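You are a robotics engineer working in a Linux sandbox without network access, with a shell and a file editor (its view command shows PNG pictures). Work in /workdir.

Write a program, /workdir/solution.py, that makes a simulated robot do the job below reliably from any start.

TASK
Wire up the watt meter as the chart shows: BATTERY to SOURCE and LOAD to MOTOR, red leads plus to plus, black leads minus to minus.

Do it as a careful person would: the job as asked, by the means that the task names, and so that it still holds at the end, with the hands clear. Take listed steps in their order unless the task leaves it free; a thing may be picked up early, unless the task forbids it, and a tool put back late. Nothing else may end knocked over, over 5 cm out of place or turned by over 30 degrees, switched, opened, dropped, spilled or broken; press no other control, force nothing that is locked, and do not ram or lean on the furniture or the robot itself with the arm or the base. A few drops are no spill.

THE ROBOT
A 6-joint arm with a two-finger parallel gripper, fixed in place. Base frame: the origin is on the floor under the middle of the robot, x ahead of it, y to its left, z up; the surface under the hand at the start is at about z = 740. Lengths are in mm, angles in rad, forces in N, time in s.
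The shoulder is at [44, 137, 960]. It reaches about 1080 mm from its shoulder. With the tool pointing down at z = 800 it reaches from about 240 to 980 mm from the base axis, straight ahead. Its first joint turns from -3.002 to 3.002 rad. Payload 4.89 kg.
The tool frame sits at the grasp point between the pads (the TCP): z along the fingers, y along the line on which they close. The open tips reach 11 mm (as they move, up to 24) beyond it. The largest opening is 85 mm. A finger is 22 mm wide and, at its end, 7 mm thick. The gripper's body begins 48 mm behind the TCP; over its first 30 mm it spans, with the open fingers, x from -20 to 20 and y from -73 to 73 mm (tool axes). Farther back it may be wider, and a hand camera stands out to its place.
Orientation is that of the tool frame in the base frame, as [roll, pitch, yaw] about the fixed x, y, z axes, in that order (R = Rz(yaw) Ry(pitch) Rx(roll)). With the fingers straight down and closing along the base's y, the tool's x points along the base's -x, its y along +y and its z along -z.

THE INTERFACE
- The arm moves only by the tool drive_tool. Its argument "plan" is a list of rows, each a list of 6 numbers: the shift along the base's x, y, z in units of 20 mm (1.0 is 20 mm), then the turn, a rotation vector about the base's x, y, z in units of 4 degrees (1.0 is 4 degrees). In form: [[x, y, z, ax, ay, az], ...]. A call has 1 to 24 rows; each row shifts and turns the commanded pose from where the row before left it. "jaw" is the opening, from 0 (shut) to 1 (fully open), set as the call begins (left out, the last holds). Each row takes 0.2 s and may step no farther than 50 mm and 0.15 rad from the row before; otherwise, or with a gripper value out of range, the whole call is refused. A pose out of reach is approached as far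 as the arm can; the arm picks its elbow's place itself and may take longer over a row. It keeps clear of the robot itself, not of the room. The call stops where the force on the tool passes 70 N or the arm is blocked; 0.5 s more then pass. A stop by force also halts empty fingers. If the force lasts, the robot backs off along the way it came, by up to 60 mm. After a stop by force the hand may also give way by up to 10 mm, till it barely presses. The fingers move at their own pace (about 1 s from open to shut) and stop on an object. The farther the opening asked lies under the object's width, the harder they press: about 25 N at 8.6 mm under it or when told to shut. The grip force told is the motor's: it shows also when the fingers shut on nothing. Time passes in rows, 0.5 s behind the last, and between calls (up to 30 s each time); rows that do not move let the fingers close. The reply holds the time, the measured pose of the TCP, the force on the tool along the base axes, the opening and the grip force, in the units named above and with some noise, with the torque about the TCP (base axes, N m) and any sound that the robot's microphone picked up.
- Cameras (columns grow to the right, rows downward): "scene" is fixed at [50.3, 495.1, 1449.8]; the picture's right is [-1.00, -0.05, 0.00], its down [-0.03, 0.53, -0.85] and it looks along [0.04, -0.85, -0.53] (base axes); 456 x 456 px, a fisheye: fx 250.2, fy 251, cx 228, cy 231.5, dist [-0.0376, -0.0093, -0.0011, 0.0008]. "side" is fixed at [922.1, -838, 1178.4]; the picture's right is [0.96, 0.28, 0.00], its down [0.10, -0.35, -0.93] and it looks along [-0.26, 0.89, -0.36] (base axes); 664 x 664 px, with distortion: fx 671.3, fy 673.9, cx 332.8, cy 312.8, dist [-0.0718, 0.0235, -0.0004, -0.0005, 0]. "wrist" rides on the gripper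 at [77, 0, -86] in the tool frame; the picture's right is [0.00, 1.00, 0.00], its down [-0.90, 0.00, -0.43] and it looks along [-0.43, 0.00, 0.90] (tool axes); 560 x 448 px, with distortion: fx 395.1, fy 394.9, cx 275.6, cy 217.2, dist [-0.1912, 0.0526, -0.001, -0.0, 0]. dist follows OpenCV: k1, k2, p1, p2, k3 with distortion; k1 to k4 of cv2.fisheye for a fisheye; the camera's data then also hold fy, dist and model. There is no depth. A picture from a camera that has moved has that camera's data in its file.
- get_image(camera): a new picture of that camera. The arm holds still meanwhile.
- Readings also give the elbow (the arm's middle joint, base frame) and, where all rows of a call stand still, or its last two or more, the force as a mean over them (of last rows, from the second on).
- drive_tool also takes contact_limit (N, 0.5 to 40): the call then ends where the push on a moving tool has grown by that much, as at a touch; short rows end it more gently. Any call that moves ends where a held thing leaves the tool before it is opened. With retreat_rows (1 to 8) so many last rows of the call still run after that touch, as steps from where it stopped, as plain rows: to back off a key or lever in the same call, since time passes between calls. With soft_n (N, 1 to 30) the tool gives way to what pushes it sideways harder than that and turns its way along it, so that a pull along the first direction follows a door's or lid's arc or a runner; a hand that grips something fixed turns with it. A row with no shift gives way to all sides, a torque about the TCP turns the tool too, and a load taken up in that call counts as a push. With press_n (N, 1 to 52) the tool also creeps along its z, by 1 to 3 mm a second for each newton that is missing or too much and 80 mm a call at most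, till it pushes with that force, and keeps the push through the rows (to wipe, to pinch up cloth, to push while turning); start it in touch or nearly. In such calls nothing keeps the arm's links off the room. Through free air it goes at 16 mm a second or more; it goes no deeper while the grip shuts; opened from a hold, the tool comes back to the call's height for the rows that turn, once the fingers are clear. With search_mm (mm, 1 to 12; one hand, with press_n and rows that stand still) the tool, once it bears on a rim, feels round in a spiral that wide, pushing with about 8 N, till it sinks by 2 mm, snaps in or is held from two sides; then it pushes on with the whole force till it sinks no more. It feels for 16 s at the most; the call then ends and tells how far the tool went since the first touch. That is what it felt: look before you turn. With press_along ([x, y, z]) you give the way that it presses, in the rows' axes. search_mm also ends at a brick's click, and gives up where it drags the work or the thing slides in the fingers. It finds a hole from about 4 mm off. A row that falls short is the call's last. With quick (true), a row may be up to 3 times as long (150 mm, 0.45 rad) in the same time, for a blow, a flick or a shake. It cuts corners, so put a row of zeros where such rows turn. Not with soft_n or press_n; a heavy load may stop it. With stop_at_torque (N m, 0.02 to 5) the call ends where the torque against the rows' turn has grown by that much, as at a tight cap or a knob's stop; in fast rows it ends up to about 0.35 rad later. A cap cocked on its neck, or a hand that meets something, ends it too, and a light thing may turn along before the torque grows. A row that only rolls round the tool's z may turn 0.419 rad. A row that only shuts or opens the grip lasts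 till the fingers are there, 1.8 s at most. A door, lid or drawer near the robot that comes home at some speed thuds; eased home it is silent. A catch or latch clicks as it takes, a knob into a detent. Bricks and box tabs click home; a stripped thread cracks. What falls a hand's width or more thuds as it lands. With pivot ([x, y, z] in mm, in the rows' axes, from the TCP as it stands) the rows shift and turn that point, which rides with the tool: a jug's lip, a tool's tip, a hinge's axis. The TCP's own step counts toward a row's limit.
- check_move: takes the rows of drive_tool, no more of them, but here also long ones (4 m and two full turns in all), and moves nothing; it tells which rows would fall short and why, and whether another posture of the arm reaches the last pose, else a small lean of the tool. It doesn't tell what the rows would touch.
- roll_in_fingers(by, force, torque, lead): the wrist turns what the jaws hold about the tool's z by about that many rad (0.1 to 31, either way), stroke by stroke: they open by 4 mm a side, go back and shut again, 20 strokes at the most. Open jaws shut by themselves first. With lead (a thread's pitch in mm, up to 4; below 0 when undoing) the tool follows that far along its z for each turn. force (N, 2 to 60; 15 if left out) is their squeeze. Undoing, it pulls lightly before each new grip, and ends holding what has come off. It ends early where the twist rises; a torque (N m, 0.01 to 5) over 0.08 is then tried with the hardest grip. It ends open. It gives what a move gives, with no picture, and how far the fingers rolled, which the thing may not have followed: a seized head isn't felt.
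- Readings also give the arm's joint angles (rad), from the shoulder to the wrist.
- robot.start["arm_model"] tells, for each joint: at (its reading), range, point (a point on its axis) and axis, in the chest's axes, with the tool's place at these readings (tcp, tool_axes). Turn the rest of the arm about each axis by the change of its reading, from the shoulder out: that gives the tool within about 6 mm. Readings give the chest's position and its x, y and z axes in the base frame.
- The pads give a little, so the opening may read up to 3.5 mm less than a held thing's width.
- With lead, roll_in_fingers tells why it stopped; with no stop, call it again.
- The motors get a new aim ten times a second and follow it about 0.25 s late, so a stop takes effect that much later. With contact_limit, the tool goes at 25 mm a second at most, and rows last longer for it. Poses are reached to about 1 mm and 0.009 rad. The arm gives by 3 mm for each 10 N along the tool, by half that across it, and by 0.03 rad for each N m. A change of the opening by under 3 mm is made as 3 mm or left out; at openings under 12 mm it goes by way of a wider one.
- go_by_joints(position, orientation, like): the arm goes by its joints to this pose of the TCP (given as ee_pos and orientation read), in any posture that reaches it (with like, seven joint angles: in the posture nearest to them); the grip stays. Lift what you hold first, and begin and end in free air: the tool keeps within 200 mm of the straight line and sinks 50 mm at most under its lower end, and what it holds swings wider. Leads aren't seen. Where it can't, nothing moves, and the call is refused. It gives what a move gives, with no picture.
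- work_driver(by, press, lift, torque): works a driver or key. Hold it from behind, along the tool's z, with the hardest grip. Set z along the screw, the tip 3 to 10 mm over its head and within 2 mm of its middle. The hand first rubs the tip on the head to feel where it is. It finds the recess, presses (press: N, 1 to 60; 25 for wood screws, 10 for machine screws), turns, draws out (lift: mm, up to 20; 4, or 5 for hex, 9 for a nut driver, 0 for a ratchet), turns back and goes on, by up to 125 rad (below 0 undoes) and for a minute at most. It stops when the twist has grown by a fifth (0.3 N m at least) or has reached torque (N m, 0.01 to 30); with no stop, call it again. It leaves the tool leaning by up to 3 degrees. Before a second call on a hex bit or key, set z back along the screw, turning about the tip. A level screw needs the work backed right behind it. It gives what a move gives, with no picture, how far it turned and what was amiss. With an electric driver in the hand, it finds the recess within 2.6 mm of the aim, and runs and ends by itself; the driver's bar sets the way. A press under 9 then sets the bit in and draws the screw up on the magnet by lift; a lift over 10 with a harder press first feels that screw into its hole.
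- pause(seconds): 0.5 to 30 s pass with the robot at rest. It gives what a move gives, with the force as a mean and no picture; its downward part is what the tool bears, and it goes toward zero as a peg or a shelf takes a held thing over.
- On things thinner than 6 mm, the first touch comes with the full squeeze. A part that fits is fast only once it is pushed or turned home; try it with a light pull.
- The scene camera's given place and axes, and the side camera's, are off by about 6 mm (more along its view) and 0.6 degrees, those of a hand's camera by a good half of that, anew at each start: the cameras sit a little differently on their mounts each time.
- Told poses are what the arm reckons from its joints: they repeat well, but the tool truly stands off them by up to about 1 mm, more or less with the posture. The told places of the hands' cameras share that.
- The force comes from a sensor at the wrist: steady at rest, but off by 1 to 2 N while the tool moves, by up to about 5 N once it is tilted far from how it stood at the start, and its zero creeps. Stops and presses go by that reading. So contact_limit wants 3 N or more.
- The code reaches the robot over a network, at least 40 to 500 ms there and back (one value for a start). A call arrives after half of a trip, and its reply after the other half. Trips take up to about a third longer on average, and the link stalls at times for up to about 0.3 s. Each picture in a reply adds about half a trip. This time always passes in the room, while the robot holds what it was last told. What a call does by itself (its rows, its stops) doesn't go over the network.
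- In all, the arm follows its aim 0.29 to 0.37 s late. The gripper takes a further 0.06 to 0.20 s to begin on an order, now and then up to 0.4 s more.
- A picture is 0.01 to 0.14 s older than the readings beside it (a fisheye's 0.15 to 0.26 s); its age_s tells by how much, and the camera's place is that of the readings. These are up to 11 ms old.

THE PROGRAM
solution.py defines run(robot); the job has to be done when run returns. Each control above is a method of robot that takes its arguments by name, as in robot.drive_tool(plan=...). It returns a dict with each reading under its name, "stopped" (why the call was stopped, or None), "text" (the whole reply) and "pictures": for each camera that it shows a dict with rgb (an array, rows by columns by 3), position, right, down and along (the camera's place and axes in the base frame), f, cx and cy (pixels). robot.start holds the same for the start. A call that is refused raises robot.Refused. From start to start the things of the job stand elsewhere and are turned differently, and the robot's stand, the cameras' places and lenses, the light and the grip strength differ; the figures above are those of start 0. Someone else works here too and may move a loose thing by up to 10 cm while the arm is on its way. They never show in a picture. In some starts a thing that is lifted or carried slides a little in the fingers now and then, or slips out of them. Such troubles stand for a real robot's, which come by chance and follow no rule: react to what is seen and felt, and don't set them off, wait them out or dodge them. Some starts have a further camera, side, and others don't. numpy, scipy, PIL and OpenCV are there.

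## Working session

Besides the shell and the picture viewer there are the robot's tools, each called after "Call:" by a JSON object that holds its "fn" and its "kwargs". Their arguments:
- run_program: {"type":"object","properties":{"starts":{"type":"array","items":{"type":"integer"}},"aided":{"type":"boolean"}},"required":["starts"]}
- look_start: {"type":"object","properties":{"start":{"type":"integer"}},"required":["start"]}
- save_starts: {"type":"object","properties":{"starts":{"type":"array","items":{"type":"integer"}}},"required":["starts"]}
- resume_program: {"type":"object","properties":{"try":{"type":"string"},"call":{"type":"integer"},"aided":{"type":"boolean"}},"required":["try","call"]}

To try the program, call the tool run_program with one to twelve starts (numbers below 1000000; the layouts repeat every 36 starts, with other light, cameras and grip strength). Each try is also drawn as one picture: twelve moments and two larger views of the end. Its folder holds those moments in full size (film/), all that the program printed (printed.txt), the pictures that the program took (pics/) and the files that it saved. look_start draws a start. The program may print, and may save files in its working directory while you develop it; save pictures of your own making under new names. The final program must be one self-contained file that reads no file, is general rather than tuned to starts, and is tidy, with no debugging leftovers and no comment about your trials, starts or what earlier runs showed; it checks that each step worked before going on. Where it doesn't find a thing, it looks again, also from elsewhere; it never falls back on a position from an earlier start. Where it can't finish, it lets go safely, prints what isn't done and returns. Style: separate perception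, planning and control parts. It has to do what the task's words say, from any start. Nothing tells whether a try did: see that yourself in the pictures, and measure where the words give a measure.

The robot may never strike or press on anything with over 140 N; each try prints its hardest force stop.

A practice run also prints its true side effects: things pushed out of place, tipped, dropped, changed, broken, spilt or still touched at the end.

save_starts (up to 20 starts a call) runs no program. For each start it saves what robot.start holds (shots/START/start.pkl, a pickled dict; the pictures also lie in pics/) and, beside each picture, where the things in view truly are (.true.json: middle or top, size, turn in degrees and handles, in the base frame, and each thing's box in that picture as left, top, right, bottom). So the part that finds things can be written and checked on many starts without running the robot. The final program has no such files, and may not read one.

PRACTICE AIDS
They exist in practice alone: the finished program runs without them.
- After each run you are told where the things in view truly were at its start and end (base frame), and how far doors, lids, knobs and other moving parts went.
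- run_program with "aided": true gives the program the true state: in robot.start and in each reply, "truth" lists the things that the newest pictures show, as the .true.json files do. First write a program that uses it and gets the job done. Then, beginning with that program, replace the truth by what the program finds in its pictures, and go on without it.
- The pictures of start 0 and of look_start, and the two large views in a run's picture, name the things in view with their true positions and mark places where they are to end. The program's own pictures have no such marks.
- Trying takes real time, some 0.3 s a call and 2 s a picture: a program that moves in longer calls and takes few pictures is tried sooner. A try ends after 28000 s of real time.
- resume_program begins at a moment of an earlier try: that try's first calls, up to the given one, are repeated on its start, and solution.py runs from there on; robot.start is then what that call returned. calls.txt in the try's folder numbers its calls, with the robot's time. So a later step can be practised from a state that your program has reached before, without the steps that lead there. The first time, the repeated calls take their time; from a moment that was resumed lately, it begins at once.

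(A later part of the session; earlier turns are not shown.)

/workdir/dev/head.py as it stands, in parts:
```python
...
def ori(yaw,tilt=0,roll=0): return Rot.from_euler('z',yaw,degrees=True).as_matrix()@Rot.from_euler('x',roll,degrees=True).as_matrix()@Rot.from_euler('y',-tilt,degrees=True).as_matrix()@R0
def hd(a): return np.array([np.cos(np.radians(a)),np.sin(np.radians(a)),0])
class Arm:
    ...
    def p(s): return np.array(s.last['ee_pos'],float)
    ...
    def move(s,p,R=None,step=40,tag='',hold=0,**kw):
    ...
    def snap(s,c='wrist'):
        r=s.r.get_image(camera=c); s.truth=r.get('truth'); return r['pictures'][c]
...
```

View /workdir/view/a.png

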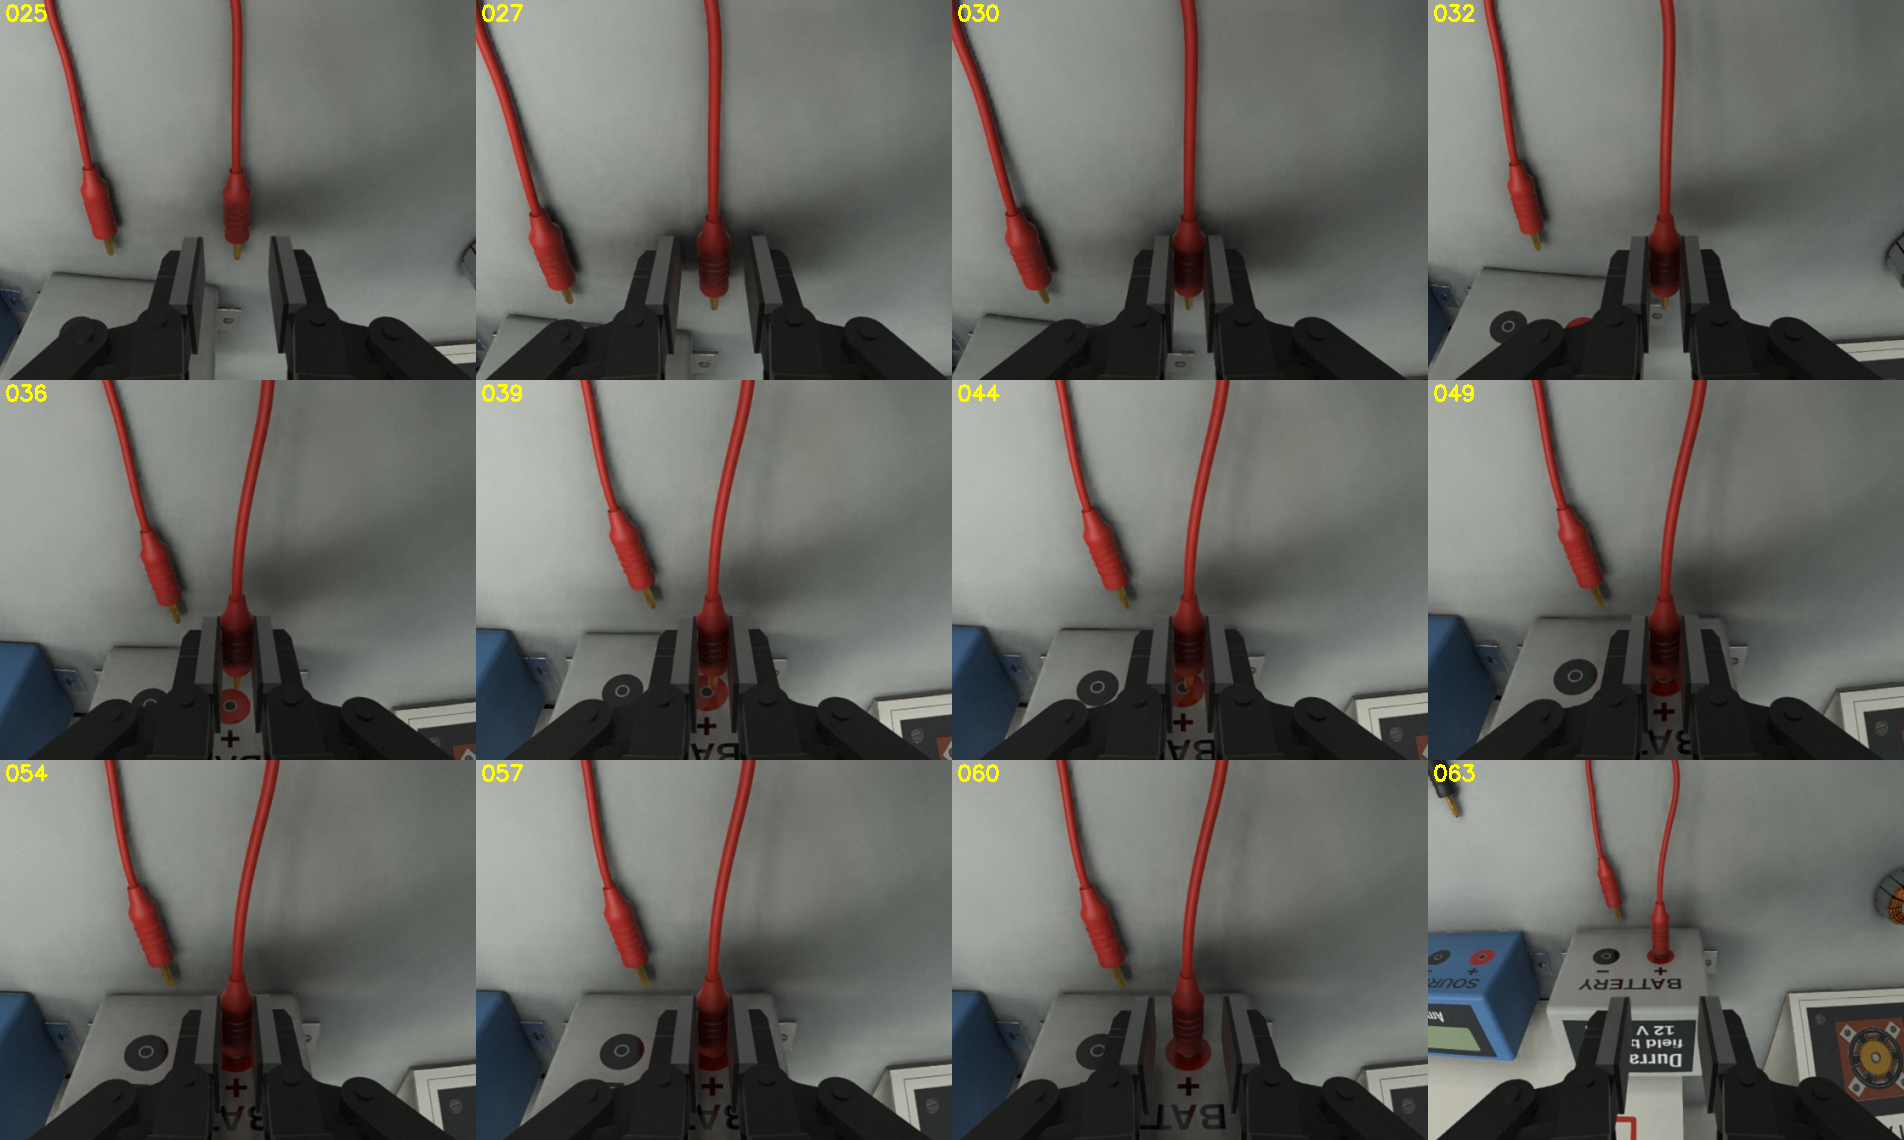

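View /workdir/view/b.png

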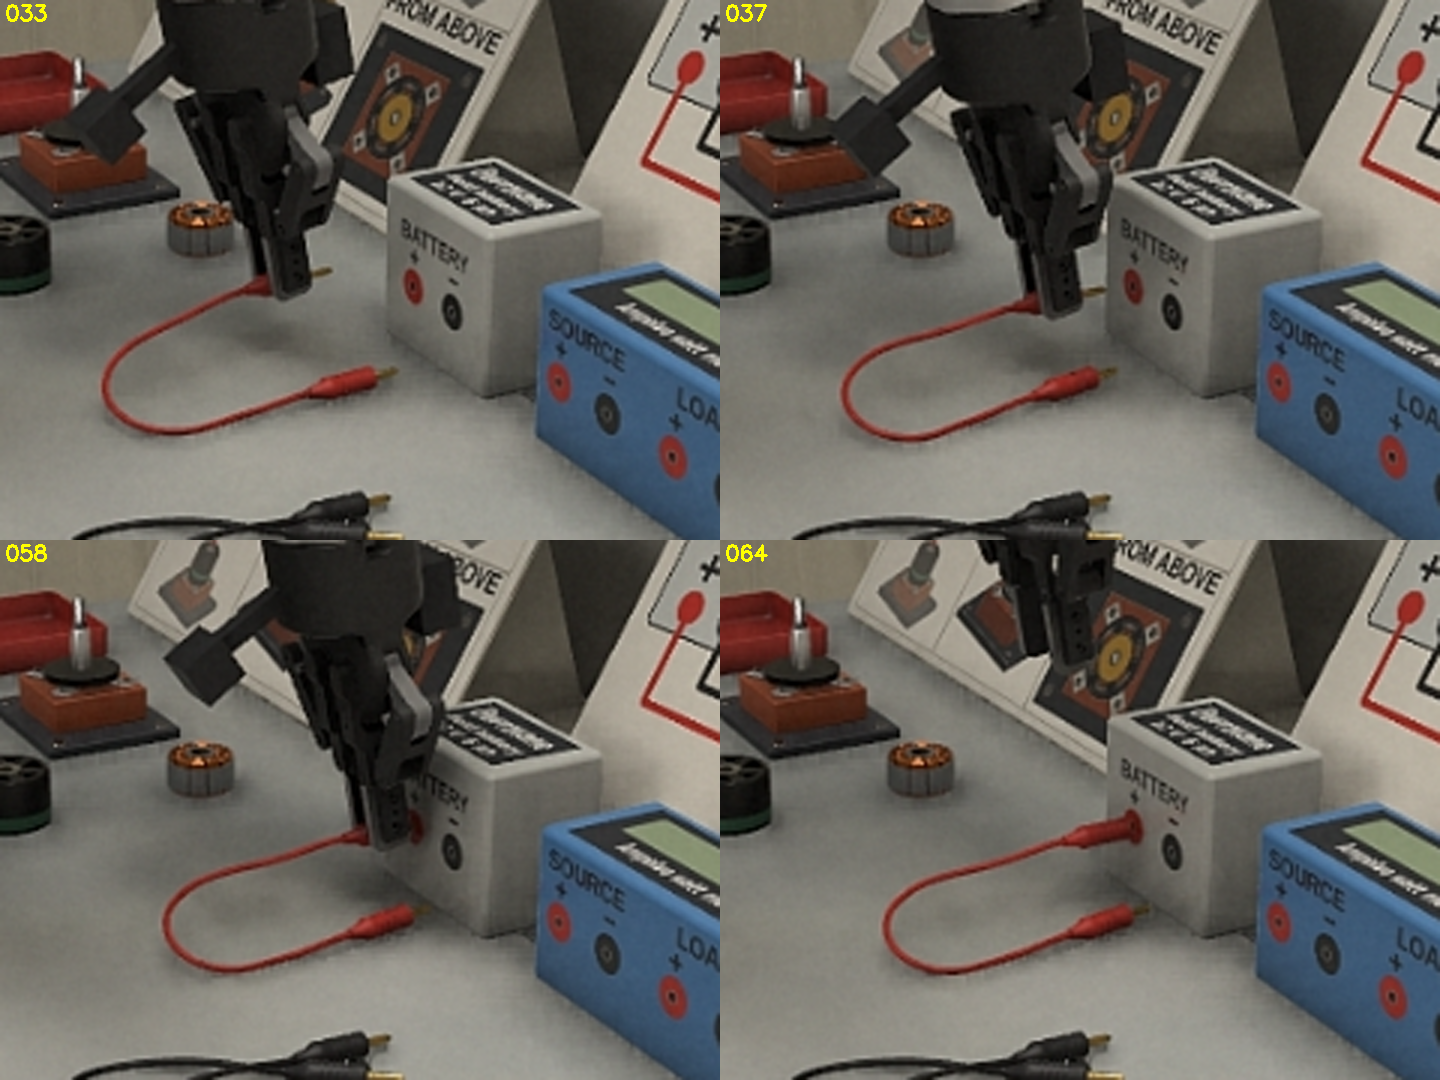

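```bash
cd /workdir; grep -m1 touch0 runs/004_start0/printed.txt | cut -c100-; cat dev/head.py > solution.py; cat >> solution.py <<'E'
def run(robot):
    a=Arm(robot)
    a.move(a.p*[1,1,0]+Z*1130)
    az0=np.degrees(np.arctan2(a.p[1],a.p[0]))
    L=[-70,-35,0,35,70]
    if az0>0: L=L[::-1]
    for az in L:
        a.move(hd(az)*450+Z*1130,ori(az,18),step=45); a.snap()
E
```

```text
.12, 0.08, 0.0] w 13.2 0.0 stopped in row 5: the force on the tool changed by as much as was asked; the commanded pose now lies on the row's line, as far along as the tool got ["stopped in row 5: the force on the tool changed by as much as was asked; the commanded pose now lies on the row's line, as far along as the tool got"]
```

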